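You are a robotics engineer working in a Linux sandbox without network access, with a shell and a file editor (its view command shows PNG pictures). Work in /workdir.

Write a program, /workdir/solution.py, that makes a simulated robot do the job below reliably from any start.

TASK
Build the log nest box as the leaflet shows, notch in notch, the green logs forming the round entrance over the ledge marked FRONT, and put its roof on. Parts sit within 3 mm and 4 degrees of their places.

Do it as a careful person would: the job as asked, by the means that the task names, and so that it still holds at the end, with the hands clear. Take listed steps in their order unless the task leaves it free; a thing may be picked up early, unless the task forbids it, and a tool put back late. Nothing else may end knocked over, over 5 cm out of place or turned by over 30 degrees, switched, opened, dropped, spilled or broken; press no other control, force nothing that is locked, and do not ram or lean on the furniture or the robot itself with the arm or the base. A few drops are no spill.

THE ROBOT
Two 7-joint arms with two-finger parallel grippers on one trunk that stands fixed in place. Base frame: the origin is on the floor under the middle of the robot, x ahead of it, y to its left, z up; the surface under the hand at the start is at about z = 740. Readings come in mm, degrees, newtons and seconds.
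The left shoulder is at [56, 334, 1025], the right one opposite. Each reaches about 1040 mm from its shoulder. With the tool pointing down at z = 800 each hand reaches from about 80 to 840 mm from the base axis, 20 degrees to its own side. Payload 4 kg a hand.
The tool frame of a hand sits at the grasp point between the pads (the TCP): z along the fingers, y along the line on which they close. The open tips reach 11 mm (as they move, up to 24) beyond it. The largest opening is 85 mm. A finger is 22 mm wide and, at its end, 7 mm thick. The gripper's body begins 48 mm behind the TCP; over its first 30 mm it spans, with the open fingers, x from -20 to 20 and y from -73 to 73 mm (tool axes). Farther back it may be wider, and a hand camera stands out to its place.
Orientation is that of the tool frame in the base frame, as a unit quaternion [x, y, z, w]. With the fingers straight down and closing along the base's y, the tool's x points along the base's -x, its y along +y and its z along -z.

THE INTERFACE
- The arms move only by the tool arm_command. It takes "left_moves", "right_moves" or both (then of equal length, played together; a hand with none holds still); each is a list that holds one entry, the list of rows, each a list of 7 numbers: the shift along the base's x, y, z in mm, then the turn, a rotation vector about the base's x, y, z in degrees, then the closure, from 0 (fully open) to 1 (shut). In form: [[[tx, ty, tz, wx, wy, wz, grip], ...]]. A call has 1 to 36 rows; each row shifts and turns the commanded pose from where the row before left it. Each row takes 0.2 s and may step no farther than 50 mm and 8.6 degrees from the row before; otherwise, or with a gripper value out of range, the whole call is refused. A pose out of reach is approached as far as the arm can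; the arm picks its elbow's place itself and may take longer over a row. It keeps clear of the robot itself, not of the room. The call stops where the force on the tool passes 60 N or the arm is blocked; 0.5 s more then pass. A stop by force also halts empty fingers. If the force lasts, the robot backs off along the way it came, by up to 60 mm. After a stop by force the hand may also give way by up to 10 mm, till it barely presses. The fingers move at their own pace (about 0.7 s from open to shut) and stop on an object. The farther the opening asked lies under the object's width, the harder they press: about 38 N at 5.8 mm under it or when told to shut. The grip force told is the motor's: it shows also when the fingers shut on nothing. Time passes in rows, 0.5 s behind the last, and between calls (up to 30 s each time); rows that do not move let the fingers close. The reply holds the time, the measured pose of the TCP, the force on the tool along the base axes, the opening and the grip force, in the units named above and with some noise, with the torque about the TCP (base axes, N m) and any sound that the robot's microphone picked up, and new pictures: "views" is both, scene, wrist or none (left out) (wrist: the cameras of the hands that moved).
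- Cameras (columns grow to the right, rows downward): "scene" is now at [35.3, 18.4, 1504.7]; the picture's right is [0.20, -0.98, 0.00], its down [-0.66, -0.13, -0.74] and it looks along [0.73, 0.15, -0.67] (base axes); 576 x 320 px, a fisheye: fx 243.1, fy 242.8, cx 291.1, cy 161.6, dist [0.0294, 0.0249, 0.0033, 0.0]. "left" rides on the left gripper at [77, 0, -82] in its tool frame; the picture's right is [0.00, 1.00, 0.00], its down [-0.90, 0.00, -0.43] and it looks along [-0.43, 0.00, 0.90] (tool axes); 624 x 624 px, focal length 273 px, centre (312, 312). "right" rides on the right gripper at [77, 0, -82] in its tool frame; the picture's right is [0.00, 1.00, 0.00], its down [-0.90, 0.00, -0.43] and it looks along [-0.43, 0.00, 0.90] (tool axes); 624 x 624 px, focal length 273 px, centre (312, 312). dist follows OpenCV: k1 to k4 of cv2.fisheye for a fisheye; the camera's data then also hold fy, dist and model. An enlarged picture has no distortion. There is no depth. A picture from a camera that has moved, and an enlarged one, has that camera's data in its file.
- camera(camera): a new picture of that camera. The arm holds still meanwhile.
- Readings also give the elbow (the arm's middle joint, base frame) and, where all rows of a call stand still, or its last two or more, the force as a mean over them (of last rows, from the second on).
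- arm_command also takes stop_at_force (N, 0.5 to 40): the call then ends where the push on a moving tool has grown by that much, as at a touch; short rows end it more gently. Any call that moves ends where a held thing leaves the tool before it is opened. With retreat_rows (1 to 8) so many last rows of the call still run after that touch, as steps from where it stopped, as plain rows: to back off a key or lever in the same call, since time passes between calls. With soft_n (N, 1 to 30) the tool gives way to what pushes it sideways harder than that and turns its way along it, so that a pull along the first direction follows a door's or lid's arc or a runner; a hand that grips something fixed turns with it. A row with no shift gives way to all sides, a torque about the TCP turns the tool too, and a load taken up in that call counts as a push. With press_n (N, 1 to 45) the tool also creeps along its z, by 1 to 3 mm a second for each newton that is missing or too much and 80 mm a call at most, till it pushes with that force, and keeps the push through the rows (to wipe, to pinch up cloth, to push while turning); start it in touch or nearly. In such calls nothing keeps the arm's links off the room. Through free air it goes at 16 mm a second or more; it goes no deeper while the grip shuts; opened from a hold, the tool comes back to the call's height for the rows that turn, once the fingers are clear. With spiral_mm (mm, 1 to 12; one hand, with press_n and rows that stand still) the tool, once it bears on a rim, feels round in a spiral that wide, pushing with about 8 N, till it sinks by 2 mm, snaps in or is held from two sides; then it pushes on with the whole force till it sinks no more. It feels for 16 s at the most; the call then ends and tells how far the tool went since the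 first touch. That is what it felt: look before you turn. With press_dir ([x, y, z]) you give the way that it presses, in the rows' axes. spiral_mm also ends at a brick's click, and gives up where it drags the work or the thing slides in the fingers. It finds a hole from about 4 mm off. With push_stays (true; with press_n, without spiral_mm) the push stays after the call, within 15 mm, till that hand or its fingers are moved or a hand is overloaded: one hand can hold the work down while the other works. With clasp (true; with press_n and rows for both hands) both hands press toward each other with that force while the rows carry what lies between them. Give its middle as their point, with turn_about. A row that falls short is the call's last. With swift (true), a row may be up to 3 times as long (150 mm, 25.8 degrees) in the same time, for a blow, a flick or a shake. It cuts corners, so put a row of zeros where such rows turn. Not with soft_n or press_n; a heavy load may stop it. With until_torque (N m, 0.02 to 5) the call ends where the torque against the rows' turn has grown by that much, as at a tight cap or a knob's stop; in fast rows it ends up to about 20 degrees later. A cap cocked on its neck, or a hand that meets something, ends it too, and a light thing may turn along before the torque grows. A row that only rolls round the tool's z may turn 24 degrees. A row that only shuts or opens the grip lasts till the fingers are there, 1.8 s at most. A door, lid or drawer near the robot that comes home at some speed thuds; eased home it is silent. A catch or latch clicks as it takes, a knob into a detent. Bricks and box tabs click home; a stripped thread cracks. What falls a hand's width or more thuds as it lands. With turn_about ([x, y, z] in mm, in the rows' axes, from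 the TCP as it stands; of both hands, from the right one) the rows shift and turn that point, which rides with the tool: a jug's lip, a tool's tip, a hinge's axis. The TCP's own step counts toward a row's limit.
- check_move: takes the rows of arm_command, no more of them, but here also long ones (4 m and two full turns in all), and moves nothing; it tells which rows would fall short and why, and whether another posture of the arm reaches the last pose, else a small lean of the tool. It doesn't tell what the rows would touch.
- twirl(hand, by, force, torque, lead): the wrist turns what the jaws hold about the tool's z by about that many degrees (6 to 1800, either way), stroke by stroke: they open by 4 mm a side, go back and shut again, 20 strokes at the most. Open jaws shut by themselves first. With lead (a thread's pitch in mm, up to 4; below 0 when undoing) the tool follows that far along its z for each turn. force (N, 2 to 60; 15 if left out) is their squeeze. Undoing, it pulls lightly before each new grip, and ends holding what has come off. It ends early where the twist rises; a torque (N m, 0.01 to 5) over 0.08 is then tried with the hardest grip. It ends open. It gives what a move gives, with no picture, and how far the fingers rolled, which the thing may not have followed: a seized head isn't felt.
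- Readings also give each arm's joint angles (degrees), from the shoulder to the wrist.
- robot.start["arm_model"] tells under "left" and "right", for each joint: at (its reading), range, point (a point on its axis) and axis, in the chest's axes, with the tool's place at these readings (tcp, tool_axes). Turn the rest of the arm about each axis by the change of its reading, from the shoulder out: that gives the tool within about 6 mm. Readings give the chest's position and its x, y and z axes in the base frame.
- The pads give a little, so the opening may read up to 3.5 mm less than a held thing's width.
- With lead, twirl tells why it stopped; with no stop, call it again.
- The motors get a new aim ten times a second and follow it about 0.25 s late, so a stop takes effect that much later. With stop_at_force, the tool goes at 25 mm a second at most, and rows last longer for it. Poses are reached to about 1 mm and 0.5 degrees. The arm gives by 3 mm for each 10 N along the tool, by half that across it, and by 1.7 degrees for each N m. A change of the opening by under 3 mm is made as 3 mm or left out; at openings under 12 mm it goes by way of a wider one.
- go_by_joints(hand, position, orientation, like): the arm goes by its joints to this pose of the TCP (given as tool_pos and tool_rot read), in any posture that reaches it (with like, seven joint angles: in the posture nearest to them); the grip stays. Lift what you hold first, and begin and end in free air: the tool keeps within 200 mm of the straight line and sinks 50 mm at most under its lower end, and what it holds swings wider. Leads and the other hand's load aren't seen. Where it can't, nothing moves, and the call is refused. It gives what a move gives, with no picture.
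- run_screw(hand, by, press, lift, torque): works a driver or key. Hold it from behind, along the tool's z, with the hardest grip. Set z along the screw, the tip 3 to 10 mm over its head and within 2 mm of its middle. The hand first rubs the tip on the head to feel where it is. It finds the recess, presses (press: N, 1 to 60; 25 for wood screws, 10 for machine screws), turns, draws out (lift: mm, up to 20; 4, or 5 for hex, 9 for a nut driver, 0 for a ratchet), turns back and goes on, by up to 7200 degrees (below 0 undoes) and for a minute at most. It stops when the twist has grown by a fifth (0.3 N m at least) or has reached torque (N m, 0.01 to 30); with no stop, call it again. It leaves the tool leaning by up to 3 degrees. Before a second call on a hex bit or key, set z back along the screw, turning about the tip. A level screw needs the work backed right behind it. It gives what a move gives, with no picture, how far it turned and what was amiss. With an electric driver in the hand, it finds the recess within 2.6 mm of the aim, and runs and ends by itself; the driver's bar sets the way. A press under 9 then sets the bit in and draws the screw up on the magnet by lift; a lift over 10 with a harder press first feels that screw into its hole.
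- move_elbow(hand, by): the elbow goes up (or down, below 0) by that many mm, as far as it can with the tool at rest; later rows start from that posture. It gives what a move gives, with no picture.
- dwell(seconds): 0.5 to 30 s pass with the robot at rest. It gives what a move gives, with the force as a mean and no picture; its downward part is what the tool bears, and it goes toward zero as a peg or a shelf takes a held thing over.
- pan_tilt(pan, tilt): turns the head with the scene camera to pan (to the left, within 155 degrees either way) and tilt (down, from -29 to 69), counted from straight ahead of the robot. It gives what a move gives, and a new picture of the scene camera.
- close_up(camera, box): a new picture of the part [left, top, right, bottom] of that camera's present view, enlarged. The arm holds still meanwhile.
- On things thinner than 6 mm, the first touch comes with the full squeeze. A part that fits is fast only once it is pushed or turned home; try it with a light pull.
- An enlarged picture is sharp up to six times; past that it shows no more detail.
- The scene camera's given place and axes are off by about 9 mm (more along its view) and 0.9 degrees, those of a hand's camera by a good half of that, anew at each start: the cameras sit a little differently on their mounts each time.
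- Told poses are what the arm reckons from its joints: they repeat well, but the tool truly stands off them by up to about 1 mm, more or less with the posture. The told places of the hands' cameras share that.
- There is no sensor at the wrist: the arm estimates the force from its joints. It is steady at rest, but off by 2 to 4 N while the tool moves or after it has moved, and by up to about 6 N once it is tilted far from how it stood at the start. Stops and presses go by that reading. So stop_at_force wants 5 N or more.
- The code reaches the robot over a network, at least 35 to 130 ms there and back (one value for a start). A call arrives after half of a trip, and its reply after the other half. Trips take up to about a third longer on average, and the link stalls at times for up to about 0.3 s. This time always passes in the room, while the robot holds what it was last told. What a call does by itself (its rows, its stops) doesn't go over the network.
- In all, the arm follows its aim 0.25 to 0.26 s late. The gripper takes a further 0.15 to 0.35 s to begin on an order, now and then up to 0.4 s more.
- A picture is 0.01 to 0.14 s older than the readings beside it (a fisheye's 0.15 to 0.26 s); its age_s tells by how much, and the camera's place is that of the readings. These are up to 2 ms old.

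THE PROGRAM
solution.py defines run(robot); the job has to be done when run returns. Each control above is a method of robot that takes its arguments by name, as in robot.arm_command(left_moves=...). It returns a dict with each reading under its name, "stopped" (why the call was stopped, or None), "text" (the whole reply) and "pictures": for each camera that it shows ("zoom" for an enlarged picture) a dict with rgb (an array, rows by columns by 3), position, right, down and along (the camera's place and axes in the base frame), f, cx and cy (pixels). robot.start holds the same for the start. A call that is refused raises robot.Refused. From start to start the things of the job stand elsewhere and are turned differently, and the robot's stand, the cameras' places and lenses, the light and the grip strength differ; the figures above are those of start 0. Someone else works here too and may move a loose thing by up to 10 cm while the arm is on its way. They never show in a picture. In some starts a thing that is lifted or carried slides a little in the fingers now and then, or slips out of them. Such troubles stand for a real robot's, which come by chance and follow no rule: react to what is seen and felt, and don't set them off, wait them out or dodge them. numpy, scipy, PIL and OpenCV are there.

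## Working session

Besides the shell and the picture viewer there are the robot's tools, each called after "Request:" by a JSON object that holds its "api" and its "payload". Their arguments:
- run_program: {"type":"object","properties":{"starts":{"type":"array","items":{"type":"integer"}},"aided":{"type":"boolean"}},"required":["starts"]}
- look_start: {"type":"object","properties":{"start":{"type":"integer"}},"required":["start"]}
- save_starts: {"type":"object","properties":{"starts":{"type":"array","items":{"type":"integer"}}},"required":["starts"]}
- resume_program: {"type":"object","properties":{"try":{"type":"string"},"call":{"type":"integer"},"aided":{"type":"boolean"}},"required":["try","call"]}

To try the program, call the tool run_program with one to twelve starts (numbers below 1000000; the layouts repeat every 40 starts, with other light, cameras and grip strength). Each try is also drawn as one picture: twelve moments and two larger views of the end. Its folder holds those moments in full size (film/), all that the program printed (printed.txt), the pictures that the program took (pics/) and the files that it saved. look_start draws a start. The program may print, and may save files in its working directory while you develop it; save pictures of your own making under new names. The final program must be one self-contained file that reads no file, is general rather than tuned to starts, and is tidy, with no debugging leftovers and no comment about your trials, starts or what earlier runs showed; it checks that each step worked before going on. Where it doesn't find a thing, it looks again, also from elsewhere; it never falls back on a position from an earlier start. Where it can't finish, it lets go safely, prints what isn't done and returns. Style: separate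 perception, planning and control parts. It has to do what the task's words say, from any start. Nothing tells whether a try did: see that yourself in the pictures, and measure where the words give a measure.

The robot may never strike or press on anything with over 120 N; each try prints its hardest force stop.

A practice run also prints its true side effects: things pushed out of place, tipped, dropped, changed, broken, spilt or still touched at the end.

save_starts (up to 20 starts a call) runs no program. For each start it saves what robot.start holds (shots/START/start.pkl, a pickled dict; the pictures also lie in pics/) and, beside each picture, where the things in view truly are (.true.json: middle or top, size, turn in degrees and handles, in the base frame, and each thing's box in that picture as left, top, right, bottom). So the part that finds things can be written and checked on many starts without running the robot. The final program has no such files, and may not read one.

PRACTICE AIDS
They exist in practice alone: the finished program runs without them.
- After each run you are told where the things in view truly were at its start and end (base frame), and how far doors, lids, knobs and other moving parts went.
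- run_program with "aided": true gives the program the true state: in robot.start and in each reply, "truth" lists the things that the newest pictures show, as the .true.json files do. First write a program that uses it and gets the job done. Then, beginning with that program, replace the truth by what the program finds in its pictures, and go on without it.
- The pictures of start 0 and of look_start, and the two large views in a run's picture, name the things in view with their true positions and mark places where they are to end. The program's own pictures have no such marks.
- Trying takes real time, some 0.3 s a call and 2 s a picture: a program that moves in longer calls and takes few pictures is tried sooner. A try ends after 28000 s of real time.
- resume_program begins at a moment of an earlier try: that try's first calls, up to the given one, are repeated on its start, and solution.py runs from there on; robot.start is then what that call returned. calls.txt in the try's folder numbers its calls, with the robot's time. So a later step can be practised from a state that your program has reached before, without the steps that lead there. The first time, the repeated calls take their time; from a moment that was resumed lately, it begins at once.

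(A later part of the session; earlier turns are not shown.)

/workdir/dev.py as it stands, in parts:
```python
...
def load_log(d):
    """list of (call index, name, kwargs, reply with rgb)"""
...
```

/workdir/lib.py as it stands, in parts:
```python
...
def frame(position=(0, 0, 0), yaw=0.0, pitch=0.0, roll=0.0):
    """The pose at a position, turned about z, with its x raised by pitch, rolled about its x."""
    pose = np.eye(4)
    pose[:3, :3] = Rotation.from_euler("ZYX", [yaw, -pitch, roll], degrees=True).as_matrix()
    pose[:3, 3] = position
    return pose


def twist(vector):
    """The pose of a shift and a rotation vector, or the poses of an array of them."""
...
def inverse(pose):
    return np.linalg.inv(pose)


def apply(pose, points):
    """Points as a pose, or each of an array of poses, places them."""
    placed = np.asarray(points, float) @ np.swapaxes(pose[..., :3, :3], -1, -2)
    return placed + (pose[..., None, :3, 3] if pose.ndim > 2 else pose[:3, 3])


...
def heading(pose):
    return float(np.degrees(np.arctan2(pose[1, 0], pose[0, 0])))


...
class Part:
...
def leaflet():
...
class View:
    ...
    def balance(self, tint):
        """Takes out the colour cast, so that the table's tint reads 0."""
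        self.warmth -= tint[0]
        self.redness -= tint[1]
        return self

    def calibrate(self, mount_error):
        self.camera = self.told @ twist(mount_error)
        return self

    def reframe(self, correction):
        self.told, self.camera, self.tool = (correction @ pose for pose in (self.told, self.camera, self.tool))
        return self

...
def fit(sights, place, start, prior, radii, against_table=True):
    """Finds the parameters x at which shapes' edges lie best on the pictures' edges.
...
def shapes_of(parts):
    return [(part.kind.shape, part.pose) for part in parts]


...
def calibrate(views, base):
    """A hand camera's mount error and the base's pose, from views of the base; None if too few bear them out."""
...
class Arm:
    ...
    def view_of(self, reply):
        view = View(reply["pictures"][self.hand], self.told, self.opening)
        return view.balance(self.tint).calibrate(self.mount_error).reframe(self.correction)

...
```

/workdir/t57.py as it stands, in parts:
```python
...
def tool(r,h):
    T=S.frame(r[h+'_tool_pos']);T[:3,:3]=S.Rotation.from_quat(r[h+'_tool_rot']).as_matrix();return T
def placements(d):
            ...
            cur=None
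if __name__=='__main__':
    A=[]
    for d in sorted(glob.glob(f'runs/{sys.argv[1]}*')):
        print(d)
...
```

```bash
cd /workdir; cat > t59.py <<'E'
from t57 import *
import collections,dev,pickle
def view(p,i):
    h=p['hand'];st=p['st'];L=p['LL']
    v=dev.view_of(L[i][2],h).balance(st['cal'][h][1]).calibrate(st['cal'][h][0])
    return v.reframe(st['bases']['left']@S.inverse(st['bases'][h]))
def boxfit(v,parts,obst,prior=(2,2,.01,.01,.01,.01),radii=(4,3)):
    base=obst[0].pose
    def moved(x): return base@S.twist(x)@S.inverse(base)
    sights=[(v,q.kind.shape,S.shapes_of([o for o in obst if o is not q])) for q in parts]
    return S.fit(sights,lambda x:[S.inverse(v.camera)@moved(x)@q.pose for q in parts],np.zeros(6),prior,radii,False)
if __name__=='__main__':
  out=[]
  for d in sorted(glob.glob(f'runs/{sys.argv[1]}*')):
    G=collections.defaultdict(list);P=list(placements(d));LL=dev.load_log(d);base=P[0]['st']['bases']['left']
    fin=[S.Part(S.BASE,base)]+[S.Part(s.kind,base@s.pose) for s in S.leaflet()];names=[s.name for s in S.leaflet()]
    for p in P:
        p['LL']=LL;n=names.index(p['slot'].name)+1
        if p['touched']: continue
        v=view(p,p['call']+2);hv=view(p,p['hover'])
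        p['b']=boxfit(v,fin[:1],fin[:n+1])[:2];p['bz']=boxfit(v,fin[:1],fin[:n+1],(2,2,2,.01,.01,.01))[:3]
        p['a']=boxfit(v,fin[:n],fin[:n+1])[:2];p['az']=boxfit(v,fin[:n],fin[:n+1],(2,2,2,.01,.01,.01))[:3]
        p['self']=boxfit(v,fin[n:n+1],fin[:n+1],(2,2,2,.01,.01,.01))[:3]
        p['e']=(p['R']@p['err'])[:2];p['n']=n
        G[p['hand'][0],int(round(p['yaw']/90))].append(p)
        out.append({k:p[k] for k in ('b','bz','a','az','e','n','self','run','hand','yaw','looks','dev','R')})
    print(d)
    for k in sorted(G):
        print('   ',k,len(G[k]),*[f"{f} {np.mean([p[f] for p in G[k]],0)}" for f in ('e','b','bz','a','az','self')])
  pickle.dump(out,open('o.pkl','wb'))
E
time python3 t59.py 021
```

```text
runs/021_start80
    ('l', -1) 1 e [ 0.20 -1.50] b [ 0.59 -0.04] bz [ 0.10 -0.06 -1.21] a [ 0.59 -0.04] az [ 0.10 -0.06 -1.21] self [-0.03 -0.13  0.74]
    ('l', 0) 1 e [ 0.40 -0.30] b [ 0.74  1.35] bz [ 0.73  0.91 -0.89] a [ 0.58  0.80] az [ 0.46  0.47 -0.99] self [ 0.93  0.04 -0.70]
runs/021_start83
    ('l', -1) 3 e [ 0.30  1.03] b [ 0.25  0.40] bz [ 0.18  0.13 -0.43] a [-0.37  0.12] az [-0.16  0.13 -0.75] self [-0.54  0.91 -0.58]
    ('l', 0) 6 e [ 0.45 -0.98] b [ 0.52  0.36] bz [ 0.51  0.41 -0.14] a [ 0.59 -0.25] az [ 0.55 -0.22 -0.57] self [ 0.64 -0.46 -0.52]
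    ('r', 0) 1 e [ 1.30 -0.70] b [ 0.68 -0.41] bz [ 0.69 -0.40 -0.19] a [ 0.34 -1.17] az [ 0.23 -0.65 -1.11] self [ 0.79 -0.66 -0.63]
    ('r', 1) 5 e [ 0.42 -1.28] b [-0.46  0.73] bz [-0.56  0.79 -0.48] a [ 0.73 -0.34] az [ 0.63 -0.13 -0.84] self [ 0.63 -0.71 -0.02]Traceback (most recent call last):
  File "/workdir/t59.py", line 20, in <module>
    v=view(p,p['call']+2);hv=view(p,p['hover'])
  File "/workdir/t59.py", line 5, in view
    v=dev.view_of(L[i][2],h).balance(st['cal'][h][1]).calibrate(st['cal'][h][0])
      ~~~~~~~~~~~^^^^^^^^^^^
  File "/workdir/dev.py", line 62, in view_of
    v=S.View(pic(r['pictures'][hand]),T,r[hand+'_gripper_width']);v.name=r['pictures'][hand]['file'].split('/')[-1];return v
                 ~~~~~~~~~~~~~^^^^^^
KeyError: 'left'

real	0m8.599s
user	0m10.435s
sys	0m0.383s
```

```bash
cd /workdir; sed -i "s/v=view(p,p\['call'\]+2);/v=view(p,min(i for i in range(p['call']+2,p['call']+9) if LL[i][2]['pictures']));/" t59.py; time python3 t59.py 021
```

```text
runs/021_start80
    ('l', -1) 1 e [ 0.20 -1.50] b [ 0.59 -0.04] bz [ 0.10 -0.06 -1.21] a [ 0.59 -0.04] az [ 0.10 -0.06 -1.21] self [-0.03 -0.13  0.74]
    ('l', 0) 1 e [ 0.40 -0.30] b [ 0.74  1.35] bz [ 0.73  0.91 -0.89] a [ 0.58  0.80] az [ 0.46  0.47 -0.99] self [ 0.93  0.04 -0.70]
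runs/021_start83
    ('l', -1) 3 e [ 0.30  1.03] b [ 0.25  0.40] bz [ 0.18  0.13 -0.43] a [-0.37  0.12] az [-0.16  0.13 -0.75] self [-0.54  0.91 -0.58]
    ('l', 0) 6 e [ 0.45 -0.98] b [ 0.52  0.36] bz [ 0.51  0.41 -0.14] a [ 0.59 -0.25] az [ 0.55 -0.22 -0.57] self [ 0.64 -0.46 -0.52]
    ('r', 0) 1 e [ 1.30 -0.70] b [ 0.68 -0.41] bz [ 0.69 -0.40 -0.19] a [ 0.34 -1.17] az [ 0.23 -0.65 -1.11] self [ 0.79 -0.66 -0.63]
    ('r', 1) 5 e [ 0.42 -1.28] b [-0.46  0.73] bz [-0.56  0.79 -0.48] a [ 0.73 -0.34] az [ 0.63 -0.13 -0.84] self [ 0.63 -0.71 -0.02]
runs/021_start85
    ('l', -1) 2 e [ 0.40 -1.70] b [-0.33 -0.37] bz [-0.28 -0.30 -1.39] a [-0.87 -0.53] az [ 0.17 -0.41 -1.95] self [ 1.00 -0.33 -1.65]
    ('l', 0) 4 e [ 0.20 -0.82] b [ 0.49  0.22] bz [ 0.55  0.14 -0.60] a [ 0.90 -0.07] az [ 0.89 -0.27 -1.37] self [ 0.86 -0.39 -0.97]
    ('r', 0) 4 e [ 0.25  0.57] b [ 0.66 -0.77] bz [ 0.91 -0.63 -0.17] a [ 0.40 -0.49] az [ 0.37 -0.14 -1.07] self [ 0.58  0.05 -0.60]
    ('r', 1) 5 e [-1.88  0.36] b [-0.08  0.34] bz [-0.23  0.19 -0.46] a [-0.13  0.28] az [-0.28  0.47 -1.14] self [-1.12  0.42  1.13]
runs/021_start87
    ('l', -1) 3 e [-0.37  0.57] b [-0.34 -0.28] bz [-0.35 -0.26 -0.97] a [-0.68  0.41] az [-0.12  0.34 -1.23] self [ 0.00  0.08 -0.94]
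    ('l', 0) 3 e [-0.10 -1.23] b [ 1.98  0.63] bz [ 1.97  0.62  0.35] a [ 1.02  0.74] az [ 0.97  0.40 -0.71] self [ 0.95 -0.13 -0.84]
    ('r', 0) 4 e [ 0.23 -0.50] b [ 0.11  0.13] bz [ 0.14  0.21 -0.35] a [ 0.27 -0.22] az [ 0.26  0.04 -0.49] self [ 0.18 -0.26  0.00]
    ('r', 1) 2 e [ 0.80  1.10] b [ 0.70  0.90] bz [ 0.43  1.43 -0.79] a [ 0.66  0.93] az [ 0.56  1.03 -0.28] self [ 0.95  1.52  0.51]
runs/021_start89
    ('l', -1) 6 e [-0.02  0.10] b [ 0.32 -0.04] bz [ 0.35 -0.06 -0.21] a [ 0.18 -0.19] az [ 0.35 -0.19 -0.62] self [ 0.32  0.56 -0.34]
    ('l', 0) 7 e [ 0.07 -0.99] b [ 0.33  0.45] bz [ 0.35  0.49  0.01] a [-0.02  0.21] az [-0.07  0.36 -0.76] self [ 0.23 -0.00 -0.81]
    ('r', 0) 1 e [ 0.20  0.20] b [ 0.08 -0.26] bz [ 0.11 -0.05 -0.51] a [ 0.28 -0.71] az [ 0.24 -0.09 -1.07] self [-0.45 -0.08 -0.98]
    ('r', 1) 2 e [-0.25 -0.75] b [ 0.57  0.78] bz [ 0.10  0.70 -1.05] a [ 0.41 -0.11] az [ 0.07  0.01 -0.90] self [ 0.02 -0.37 -0.71]
runs/021_start90
    ('l', -1) 4 e [-0.08  0.65] b [-0.40 -0.09] bz [-0.34 -0.22 -0.33] a [-0.46 -0.54] az [-0.11 -0.51 -0.84] self [-0.06  0.57 -0.51]
    ('l', 0) 6 e [ 0.28 -0.67] b [ 0.17  0.41] bz [ 0.15  0.45  0.24] a [ 0.05  0.19] az [ 0.04  0.20 -0.43] self [ 0.02  0.06 -0.54]
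    ('r', 0) 2 e [ 0.20  0.40] b [ 0.41  0.07] bz [ 0.36 -0.18  0.85] a [-0.03  0.07] az [ 0.02 -0.12  0.39] self [ 0.87 -0.40  0.34]
    ('r', 1) 4 e [-0.40 -0.42] b [ 0.36 -0.12] bz [ 0.47 -0.10  0.31] a [-0.03 -0.17] az [ 0.09 -0.23  0.39] self [-0.10 -0.87  0.51]
runs/021_start92
    ('l', -1) 1 e [-0.00 -0.20] b [-0.69 -0.57] bz [-0.67 -0.53 -0.42] a [-0.97 -0.89] az [-0.74 -0.85 -0.60] self [-0.16  0.15 -0.54]
    ('l', 0) 7 e [-0.66 -0.74] b [ 0.13  0.09] bz [ 0.13  0.26  0.08] a [ 0.14 -0.17] az [ 0.15 -0.04  0.04] self [ 0.12 -0.43  0.03]
    ('r', 1) 7 e [-1.57 -0.59] b [-0.51 -0.17] bz [-0.65 -0.15 -0.38] a [-0.77 -0.10] az [-0.76 -0.09 -1.12] self [-0.75 -0.14  0.01]
runs/021_start94
    ('l', -1) 3 e [-1.30 -0.40] b [ 0.06  0.37] bz [-0.07  0.32 -0.48] a [-0.50  0.22] az [-0.30  0.24 -1.34] self [-0.41 -0.23 -0.75]
    ('l', 0) 4 e [ 0.30 -0.65] b [-0.26  1.11] bz [-0.27  0.87 -0.27] a [ 0.19  0.81] az [ 0.11  0.51 -1.15] self [ 0.39  0.08 -1.09]
    ('r', 0) 3 e [ 0.03  0.10] b [-0.03  0.07] bz [-0.05 -0.16  0.60] a [ 0.31 -0.22] az [ 0.32 -0.36  0.26] self [ 0.44 -0.44  0.00]
    ('r', 1) 4 e [ 1.27 -1.12] b [ 0.46  0.21] bz [ 0.67 -0.01 -0.69] a [ 0.94  0.06] az [ 0.98  0.05  0.42] self [ 1.05 -0.78  0.19]
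real	0m27.681s
user	0m29.142s
sys	0m0.359s
```

```bash
cd /workdir; cat > t60.py <<'E'
from t57 import *
def truth(r):
    t=r.get('truth') or [];return t['things'] if isinstance(t,dict) else t
for d in sorted(glob.glob(f'runs/{sys.argv[1]}*')):
    P=list(placements(d));st=P[0]['st'];L=P[0]['L'];print(d,{h[0]:(b[:2,3]-P[0]['true'][:2,3]) for h,b in st['bases'].items()},{h[0]:c[0] for h,c in st['cal'].items()})
    for p in sorted(P,key=lambda p:(p['hand'],round(p['yaw']/90))):
        if p['kind'] in('gable','roof') or p['hand']!=sys.argv[2]: continue
        h=p['hand'];g=max(i for i in range(p['hover']) if L[i][2]['pictures'])
        o=[]
        for c in (g,p['call']):
            T=tool(L[c][2],h);t=min(truth(L[c][2]),key=lambda x:np.linalg.norm(np.array(x['centre'])-T[:3,3]+(0,0,15)))
            a=S.frame(T[:3,3],S.heading(T));o.append(S.apply(S.inverse(a),t['centre']))
        T=tool(L[g][2],h)
        print('  ',h[0],f"{p['yaw']:4.0f} pitch {np.degrees(np.arcsin(T[2,0])):3.0f}",T[:2,3].round(),'looks',[x[:2] for x in p['looks'][-2:]].__repr__().replace('array',''),'true-told pick',o[0],'set',o[1])
E
python3 t60.py 021_start9 right; python3 t60.py 021_start85 right;  python3 t60.py 021_start87 right
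```

```text
runs/021_start90 {'l': array([-0.0,  0.3]), 'r': array([-0.1,  0.2])} {'l': array([-2.7,  4.5, -7.7, -0.4, -0.1,  0.3]), 'r': array([-4.7,  1.6, -4.3,  0.7, -0.5,  0.3])}
   r   -0 pitch   0 [ 533.0 -306.0] looks [([-0.3,  0.1]), ([ 0.2, -0.8])] true-told pick [ -0.4  -0.9 -15.4] set [  0.0  -0.7 -14.9]
   r    0 pitch  10 [ 584.0 -365.0] looks [([-0.1,  0.3]), ([-0.1, -1.0])] true-told pick [  3.0   0.2 -16.8] set [  2.9  -0.2 -20.4]
   r   90 pitch  20 [ 541.0   96.0] looks [([-0.3, -0.2]), ([ 0.0, -0.2])] true-told pick [  5.4  -0.3 -17.2] set [  4.5  -0.1 -17.9]
   r   90 pitch  20 [ 515.0  160.0] looks [([-0.0, -0.1]), ([-0.2, -0.2])] true-told pick [  4.5  -0.4 -17.3] set [  3.7  -0.1 -17.6]
   r   90 pitch  30 [ 512.0  211.0] looks [([-0.3, -0.3]), ([ 0.2,  0.1])] true-told pick [  6.8  -0.2 -16.8] set [  6.1  -0.3 -16.8]
   r   90 pitch  30 [ 514.0  273.0] looks [([-1.2, -0.0]), ([-0.3, -0.3])] true-told pick [  7.0  -0.1 -17.7] set [  6.4  -0.6 -17.5]
runs/021_start92 {'l': array([-0.4, -1.5]), 'r': array([ 0.2, -1.4])} {'l': array([-3.8, -0.6,  0.7, -0.3, -0.1,  0.3]), 'r': array([-2.7, -3.8,  0.9, -0.1, -0.4, -0.5])}
   r   -0 pitch  -0 [ 522.0 -313.0] looks [([-0.1, -0.0]), ([-0.2, -1.0])] true-told pick [ 14.5   1.1 -15.1] set [ 14.3   0.2 -15.0]
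   r   90 pitch  20 [ 539.0  116.0] looks [([-0.1,  0.2]), ([ 0.1, -1.2])] true-told pick [ 31.3   0.2 -18.0] set [ 31.9   0.2 -17.1]
   r   90 pitch  30 [ 508.0  180.0] looks [([-0.1, -0.6]), ([-0.4, -0.7])] true-told pick [  6.5  -0.0 -17.9] set [  7.9   0.2 -17.8]
   r   90 pitch   0 [ 570.0 -265.0] looks [([ 0.5, -0.0]), ([-0.3, -0.6])] true-told pick [  0.1   0.3 -15.9] set [  0.9   0.3 -19.3]
   r   90 pitch  30 [ 514.0  235.0] looks [([-0.2, -0.1]), ([ 0.2, -1.1])] true-told pick [  5.9   0.1 -17.4] set [  7.4   0.7 -20.7]
   r   90 pitch  10 [ 545.0 -143.0] looks [([-0.2,  0.1]), ([-0.1, -0.5])] true-told pick [ 26.6   0.3 -16.7] set [ 27.4   0.6 -16.6]
   r   90 pitch  38 [ 510.0  286.0] looks [([ 0.4, -0.1]), ([-0.2, -1.3])] true-told pick [  8.1   0.7 -17.7] set [  9.2   0.4 -16.1]
   r   90 pitch  10 [ 600.0 -202.0] looks [([ 0.0,  0.3]), ([ 0.3, -2.2])] true-told pick [-21.7   0.3 -17.3] set [-20.8   0.3 -14.9]
runs/021_start94 {'l': array([-1.1,  0.7]), 'r': array([ 1.2,  0.5])} {'l': array([-1.7,  1.3,  2.7, -0.4,  0.5, -0.2]), 'r': array([ 7.2, -3.2, -2.1, -0.2,  0.1, -0.4])}
   r    0 pitch  10 [ 526.0  218.0] looks [([-0.1, -0.1]), ([ 0.3,  1.1])] true-told pick [  1.2   0.3 -16.1] set [  1.4  -0.3 -15.9]
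   r   -0 pitch  -0 [ 498.0 -287.0] looks [([ 0.2, -0.5]), ([-0.4, -0.0])] true-told pick [ -2.8  -0.1 -15.4] set [ -2.4   0.4 -14.8]
   r    0 pitch  10 [ 692.0 -539.0] looks [([ 0.2, -0.3]), ([-0.0,  0.1])] true-told pick [  1.8  -0.1 -16.8] set [  1.5  -0.2 -21.4]
   r    0 pitch  10 [ 693.0 -539.0] looks [([ 0.2, -0.2]), ([-0.0,  0.5])] true-told pick [  1.2   0.2 -16.3] set [  1.9   0.2 -16.1]
   r   90 pitch  30 [ 530.0  164.0] looks [([ 0.1, -0.1]), ([ 0.1,  1.1])] true-told pick [  4.4  -0.0 -17.2] set [  5.1   0.6 -17.4]
   r   90 pitch  30 [ 519.0  270.0] looks [([-0.1,  0.1]), ([ 0.2, -0.0])] true-told pick [  5.4  -0.1 -17.5] set [  5.4  -0.2 -17.2]
   r   90 pitch  10 [ 556.0 -129.0] looks [([ 0.6, -0.0]), ([ 0.1, -0.0])] true-told pick [-23.7   0.2 -16.2] set [-23.6   0.6 -16.1]
   r   90 pitch  38 [ 511.0  321.0] looks [([-0.2,  0.0]), ([ 0.4,  1.7])] true-told pick [  6.8   0.2 -16.7] set [  6.6   0.3 -17.1]
runs/021_start85 {'l': array([ 0.7, -0.8]), 'r': array([-0.7, -0.2])} {'l': array([ 0.5, -3.4,  3.6,  0.4,  0.3,  0.3]), 'r': array([-3.6,  0.3, -3.6, -0.3,  0.0,  0.1])}
   r   -0 pitch  10 [ 590.0  118.0] looks [([-0.1, -0.1]), ([-0.3, -0.3])] true-told pick [  3.3  -0.2 -16.1] set [  3.4   0.1 -15.7]
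   r    0 pitch  10 [ 561.0 -302.0] looks [([-0.2, -0.1]), ([-0.5, -0.8])] true-told pick [  2.8   0.2 -16.6] set [  3.3   0.2 -16.2]
   r    0 pitch  20 [ 581.0  172.0] looks [([-0.0,  0.4]), ([-0.7, -0.3])] true-told pick [  4.4   0.3 -18.1] set [  3.5   0.3 -17.7]
   r   -0 pitch  10 [ 591.0 -260.0] looks [([-0.5,  0.0]), ([ 0.1, -0.5])] true-told pick [  3.2  -0.3 -16.6] set [  3.4   0.8 -16.1]
   r   92 pitch  30 [ 673.0   66.0] looks [([-1.1,  0.3]), ([ 0.0, -0.9])] true-told pick [ 21.9   0.1 -17.2] set [ 21.3  -1.7 -17.4]
   r   92 pitch  38 [ 538.0  257.0] looks [([-0.4,  0.0]), ([-0.1, -0.5])] true-told pick [ 22.5  -0.1 -16.8] set [ 22.4  -1.6 -16.4]
   r   93 pitch  45 [ 777.0  148.0] looks [([-1.0,  0.7]), ([-0.0, -0.9])] true-told pick [  9.9   0.6 -15.4] set [ 10.0  -1.0 -15.8]
   r   93 pitch  38 [ 548.0  209.0] looks [([-0.9,  0.1]), ([ 0.6, -0.6])] true-told pick [ 36.8  -0.2 -17.4] set [ 37.6  -2.0 -16.4]
   r   90 pitch  10 [ 606.0 -258.0] looks [([-0.3, -0.1]), ([-0.1, -0.9])] true-told pick [-20.8   0.2 -16.1] set [-20.1   0.0 -16.9]
runs/021_start87 {'l': array([ 0.5, -0.4]), 'r': array([-0.4,  1.2])} {'l': array([ 4.2, -6.3, -7.7, -0.4,  0.2,  0.0]), 'r': array([-1.8,  4.6,  9.0,  0.2,  0.4,  0.0])}
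   r    0 pitch  10 [ 571.0   55.0] looks [([-0.1,  0.1]), ([-0.1,  1.5])] true-told pick [  2.6   0.0 -17.3] set [  2.7   0.6 -16.9]
   r    0 pitch  10 [ 573.0  123.0] looks [([ 0.1, -0.1]), ([-0.4,  1.7])] true-told pick [  3.1   0.6 -16.7] set [  2.7   0.4 -16.3]
   r   -0 pitch  10 [ 593.0 -359.0] looks [([-0.1,  0.2]), ([-0.1,  1.9])] true-told pick [  3.0  -0.1 -16.5] set [  2.9  -0.7 -16.9]
   r   -0 pitch  10 [ 592.0 -249.0] looks [([-0.2,  0.2]), ([-0.0,  1.3])] true-told pick [  2.9   0.3 -16.8] set [  3.0  -0.3 -16.6]
   r   92 pitch  30 [ 783.0   36.0] looks [([-0.2,  0.0]), ([-0.2,  1.8])] true-told pick [  7.4  -0.3 -17.1] set [  7.5  -0.9 -17.2]
   r   93 pitch  38 [ 573.0  172.0] looks [([-0.3,  0.5]), ([ 0.3,  1.7])] true-told pick [  9.2  -0.2 -16.5] set [  8.5  -1.2 -16.3]
   r   92 pitch  38 [ 576.0  264.0] looks [([ 0.4, -0.2]), ([-0.0,  0.8])] true-told pick [  8.7   0.1 -16.5] set [  8.1  -1.1 -17.3]
   r   93 pitch  45 [ 590.0  227.0] looks [([ 0.3,  0.1]), ([-0.6,  1.4])] true-told pick [  9.4   0.3 -16.0] set [ 10.4  -1.3 -16.2]
   r   90 pitch  10 [ 616.0 -282.0] looks [([ 0.1,  0.3]), ([-0.2,  1.5])] true-told pick [-20.7  -0.0 -16.5] set [-21.5  -0.4 -15.5]
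```

```bash
cd /workdir && ls && wc -l src/*.py && cat build.sh && cat src/0_head.py
```

```text
build.sh
cal0.npy
cal0.py
cal007.pkl
col.py
dev.py
devtail.py
e1.py
ev.sh
ev2.sh
geo1.py
geo2.py
geo3.py
geo4.py
geo5.py
h.pkl
hov.py
hov2.py
lib.py
mont.py
mv.py
o.pkl
o.txt
ortho0.py
pairs.pkl
parts007.pkl
pics
rect.py
resume.py
rp.py
runs
shots
sit0.pkl
sit48.pkl
solution.py
src
src_b1
src_b2
src_b3
src_ctx2
src_ctx3
start0
strip.py
sub.py
t1.py
t10.py
t11.py
t12.py
t13.py
t14.py
t15.py
t16.py
t17.py
t18.py
t19.py
t2.py
t20.py
t21.py
t22.py
t3.py
t30.py
t31.py
t32.py
t33.py
t34.py
t35.py
t4.py
t40.py
t41.py
t42.py
t43.py
t44.py
t45.py
t46.py
t5.py
t50.py
t51.py
t52.py
t53.py
t54.py
t55.py
t56.py
t57.py
t58.py
t59.py
t6.py
t60.py
t7.py
t8.py
t9.py
test_drop.py
test_stereo.py
test_turn.py
tri.py
    18 src/0_head.py
   179 src/1_geometry.py
   197 src/2_kit.py
   574 src/3_perception.py
   501 src/4_planning.py
   164 src/5_control.py
   399 src/6_job.py
  2032 total
cd /workdir; cat src/[0-9]_*.py > lib.py
if [ "$1" = final ]; then python3 strip.py; else cat lib.py devtail.py $1 > solution.py; fi
python3 -c "import lib"
"""Builds the log nest box: eight courses of notched logs, two gables and the roof.

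Lengths are in mm and angles in degrees; a pose is a 4 x 4 matrix in the robot's base frame.
"""
import copy
import functools
import itertools
from collections import Counter
from dataclasses import dataclass

import cv2
import numpy as np
from numpy.lib.stride_tricks import sliding_window_view
from scipy.optimize import least_squares, linear_sum_assignment
from scipy.spatial import ConvexHull, KDTree
from scipy.spatial.transform import Rotation
```

```bash
cd /workdir && cat src/5_control.py
```

```text
# ======================================================================================
# Control
# ======================================================================================

class Stopped(Exception):
    """A move ended before its goal."""


class Dropped(Stopped):
    """The held part left the fingers."""


class Arm:
    """One arm: it keeps the commanded pose and turns goals into smooth rows."""

    def __init__(self, robot, hand):
        self.robot, self.hand = robot, hand
        self.reach = Reach(robot.start, hand)
        self.mount_error, self.tint = np.zeros(6), np.zeros(2)
        self.correction = np.eye(4)     # from this arm's reckoning to the one that both arms share
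        self.off_centre = []            # how far to the side of the TCP the camera has seen the gripped parts
        self.read(robot.start)
        self.commanded = self.pose
        self.closure = 1 - min(self.opening, 85.0) / 85

    def read(self, reply):
        self.told = frame(reply[f"{self.hand}_tool_pos"])
        self.told[:3, :3] = Rotation.from_quat(reply[f"{self.hand}_tool_rot"]).as_matrix()
        self.opening = reply[f"{self.hand}_gripper_width"]
        self.joints = reply[f"{self.hand}_joint angles"]
        self.force = np.array(reply[f"{self.hand}_ft_force"])

    @property
    def pose(self):
        return self.correction @ self.told

    def view_of(self, reply):
        view = View(reply["pictures"][self.hand], self.told, self.opening)
        return view.balance(self.tint).calibrate(self.mount_error).reframe(self.correction)

    def rows_to(self, goals, speed):
        """Rows that ease along straight lines through the goals, at speed mm a row."""
        poses = np.array([self.commanded, *goals])
        points = np.array([[*pose[:3, 3], *self.reach.angles(pose)] for pose in poses])
        rolled = self.reach.azimuth(self.commanded) + self.reach.roll_sign * self.joints[6]
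        points[0, 3] = rolled + wrap(points[0, 3] - rolled)
        steps, wrist_steps = np.diff(points, axis=0), np.diff(self.reach.wrist(poses), axis=0)
        lengths = np.max([np.linalg.norm(steps[:, :3], axis=1) / speed, np.linalg.norm(wrist_steps, axis=1) / 42,
                          np.abs(steps[:, 3:]).sum(axis=1) / 7.5], axis=0)
        times = np.cumsum([0, *(lengths + 1e-6)])
        ticks = np.linspace(0, times[-1], int(times[-1]) + 2)
        ticks = np.convolve(np.pad(ticks, 2, mode="edge"), (0.25, 0.5, 0.25), "valid")
        path = [frame(p[:3], *p[3:]) for p in np.transpose([np.interp(ticks, times, c) for c in points.T])]
        return [[*map(float, step_between(a, b)), self.closure] for a, b in zip(path, path[1:])]

    def send(self, rows, look=False, **options):
        options.update({f"{self.hand}_moves": [rows], "views": "wrist" if look else "none"})
        try:
            reply = self.robot.arm_command(**options)
        except self.robot.Refused as refusal:
            self.commanded = self.pose
            raise Stopped(str(refusal)) from refusal
        self.read(reply)
        if reply["stopped"]:
            self.commanded = self.pose
            raise (Dropped if "left the tool" in reply["stopped"] else Stopped)(reply["stopped"])
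        return self.view_of(reply) if look else None

    def move(self, *goals, opening=None, speed=36.0, look=False, **options):
        """Goes through the goals at speed mm a row; with look, it gives the view from the last."""
        if opening is not None:
            self.closure = 1 - opening / 85
        rows = self.rows_to(goals, speed)
        for first in range(0, len(rows), 36):
            view = self.send(rows[first:first + 36], look and first + 36 >= len(rows), **options)
        self.commanded = goals[-1]
        if "stop_at_force" not in options:
            drift = step_between(self.commanded, self.pose)
            self.commanded = shifted(self.commanded, drift * (0.6 if np.abs(drift).max() < 3 else 1))
        return view

    def feel_to(self, *goals, force=10.0):
        """Goes slowly through the goals, or to a touch; tells whether it touched."""
        try:
            self.move(*goals, speed=4.5, stop_at_force=force)
        except Dropped:
            raise
        except Stopped:
            return True
        return False

    def bear_down(self):
        """Presses down with a light push; gives the view from there."""
        view = self.send([[0.0] * 6 + [self.closure]] * 8, True, press_n=14.0, press_dir=[0, 0, -1])
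        self.commanded = self.pose
        return view

    def rise(self, by, **options):
        return self.move(self.reach.eased(raised(self.commanded, by)), speed=14, **options)

    def back_off(self, by):
        """Draws the hand back along its fingers."""
        self.move(self.reach.eased(self.commanded @ frame((0, 0, -by))), speed=20)

    def grip(self, opening, look=False):
        self.closure = 1 - opening / 85
        return self.send([[0.0] * 6 + [self.closure]], look)


class Grasp:
    """A part in a hand; it follows how the part slides in the fingers."""

    SAG = 12.0      # how far the part may hang lower than is known, on the way

    def __init__(self, arm, kind, hold, view, refuge):
        self.arm, self.kind = arm, kind
        self.hold = hold @ frame((0, -np.median(arm.off_centre or 0), 0))
        self.refuge = refuge        # where the part can be set down if something goes wrong
        self.first_hold, self.first_view = self.hold, view
        self.firm = True

    def load(self):
        """Points of the space that the part may take up, in the tool frame."""
        down = self.arm.commanded[:3, :3].T @ (0, 0, -self.SAG)
        skin = apply(inverse(self.hold), self.kind.skin)
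        return np.concatenate([skin, skin + down])

    def holding(self):
        return self.arm.closure == 1 and self.arm.opening > 8

    def check(self, view):
        """Finds how the part now sits in the fingers."""
        if not self.holding():
            raise Dropped("the fingers are empty")
        moved = slide(self.first_view, view, self.kind, self.first_view.tool @ inverse(self.first_hold))
        self.firm = moved is not None and moved[2, 3] > -11
        if moved is not None:
            self.hold = inverse(moved) @ self.first_hold

    def height_over(self, goal):
        return self.arm.pose[2, 3] - (goal @ self.hold)[2, 3]

    def let_down(self, goal):
        """Lowers the part onto a pose by feel; gives how high above the pose it comes to bear."""
        arm, tool = self.arm, goal @ self.hold
        touched = arm.feel_to(raised(tool, arm.commanded[2, 3] - tool[2, 3]), raised(tool, -1.5))
        trace("  set", touched, deviation(goal, arm.pose @ inverse(self.hold)), arm.force)  # dev
        if touched or self.height_over(goal) > 1.5:
            self.check(arm.bear_down())
            trace("  borne", deviation(goal, arm.pose @ inverse(self.hold)), arm.force)  # dev
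        return self.height_over(goal)

    def seat(self, goal):
        """Lets the part into its notches, trying a little to each side if it bears on a rim."""
        for along, across in ((0, 0), (0, 1.5), (0, -1.5), (2.5, 0), (-2.5, 0), (4.5, 0), (-4.5, 0)):
            height = self.let_down(goal @ frame((along, across, 0)))
            if height < 2.5:
                return True
            self.arm.rise(20)
            if height > self.kind.drop_in + 6 or not self.firm:
                break
        return False
```

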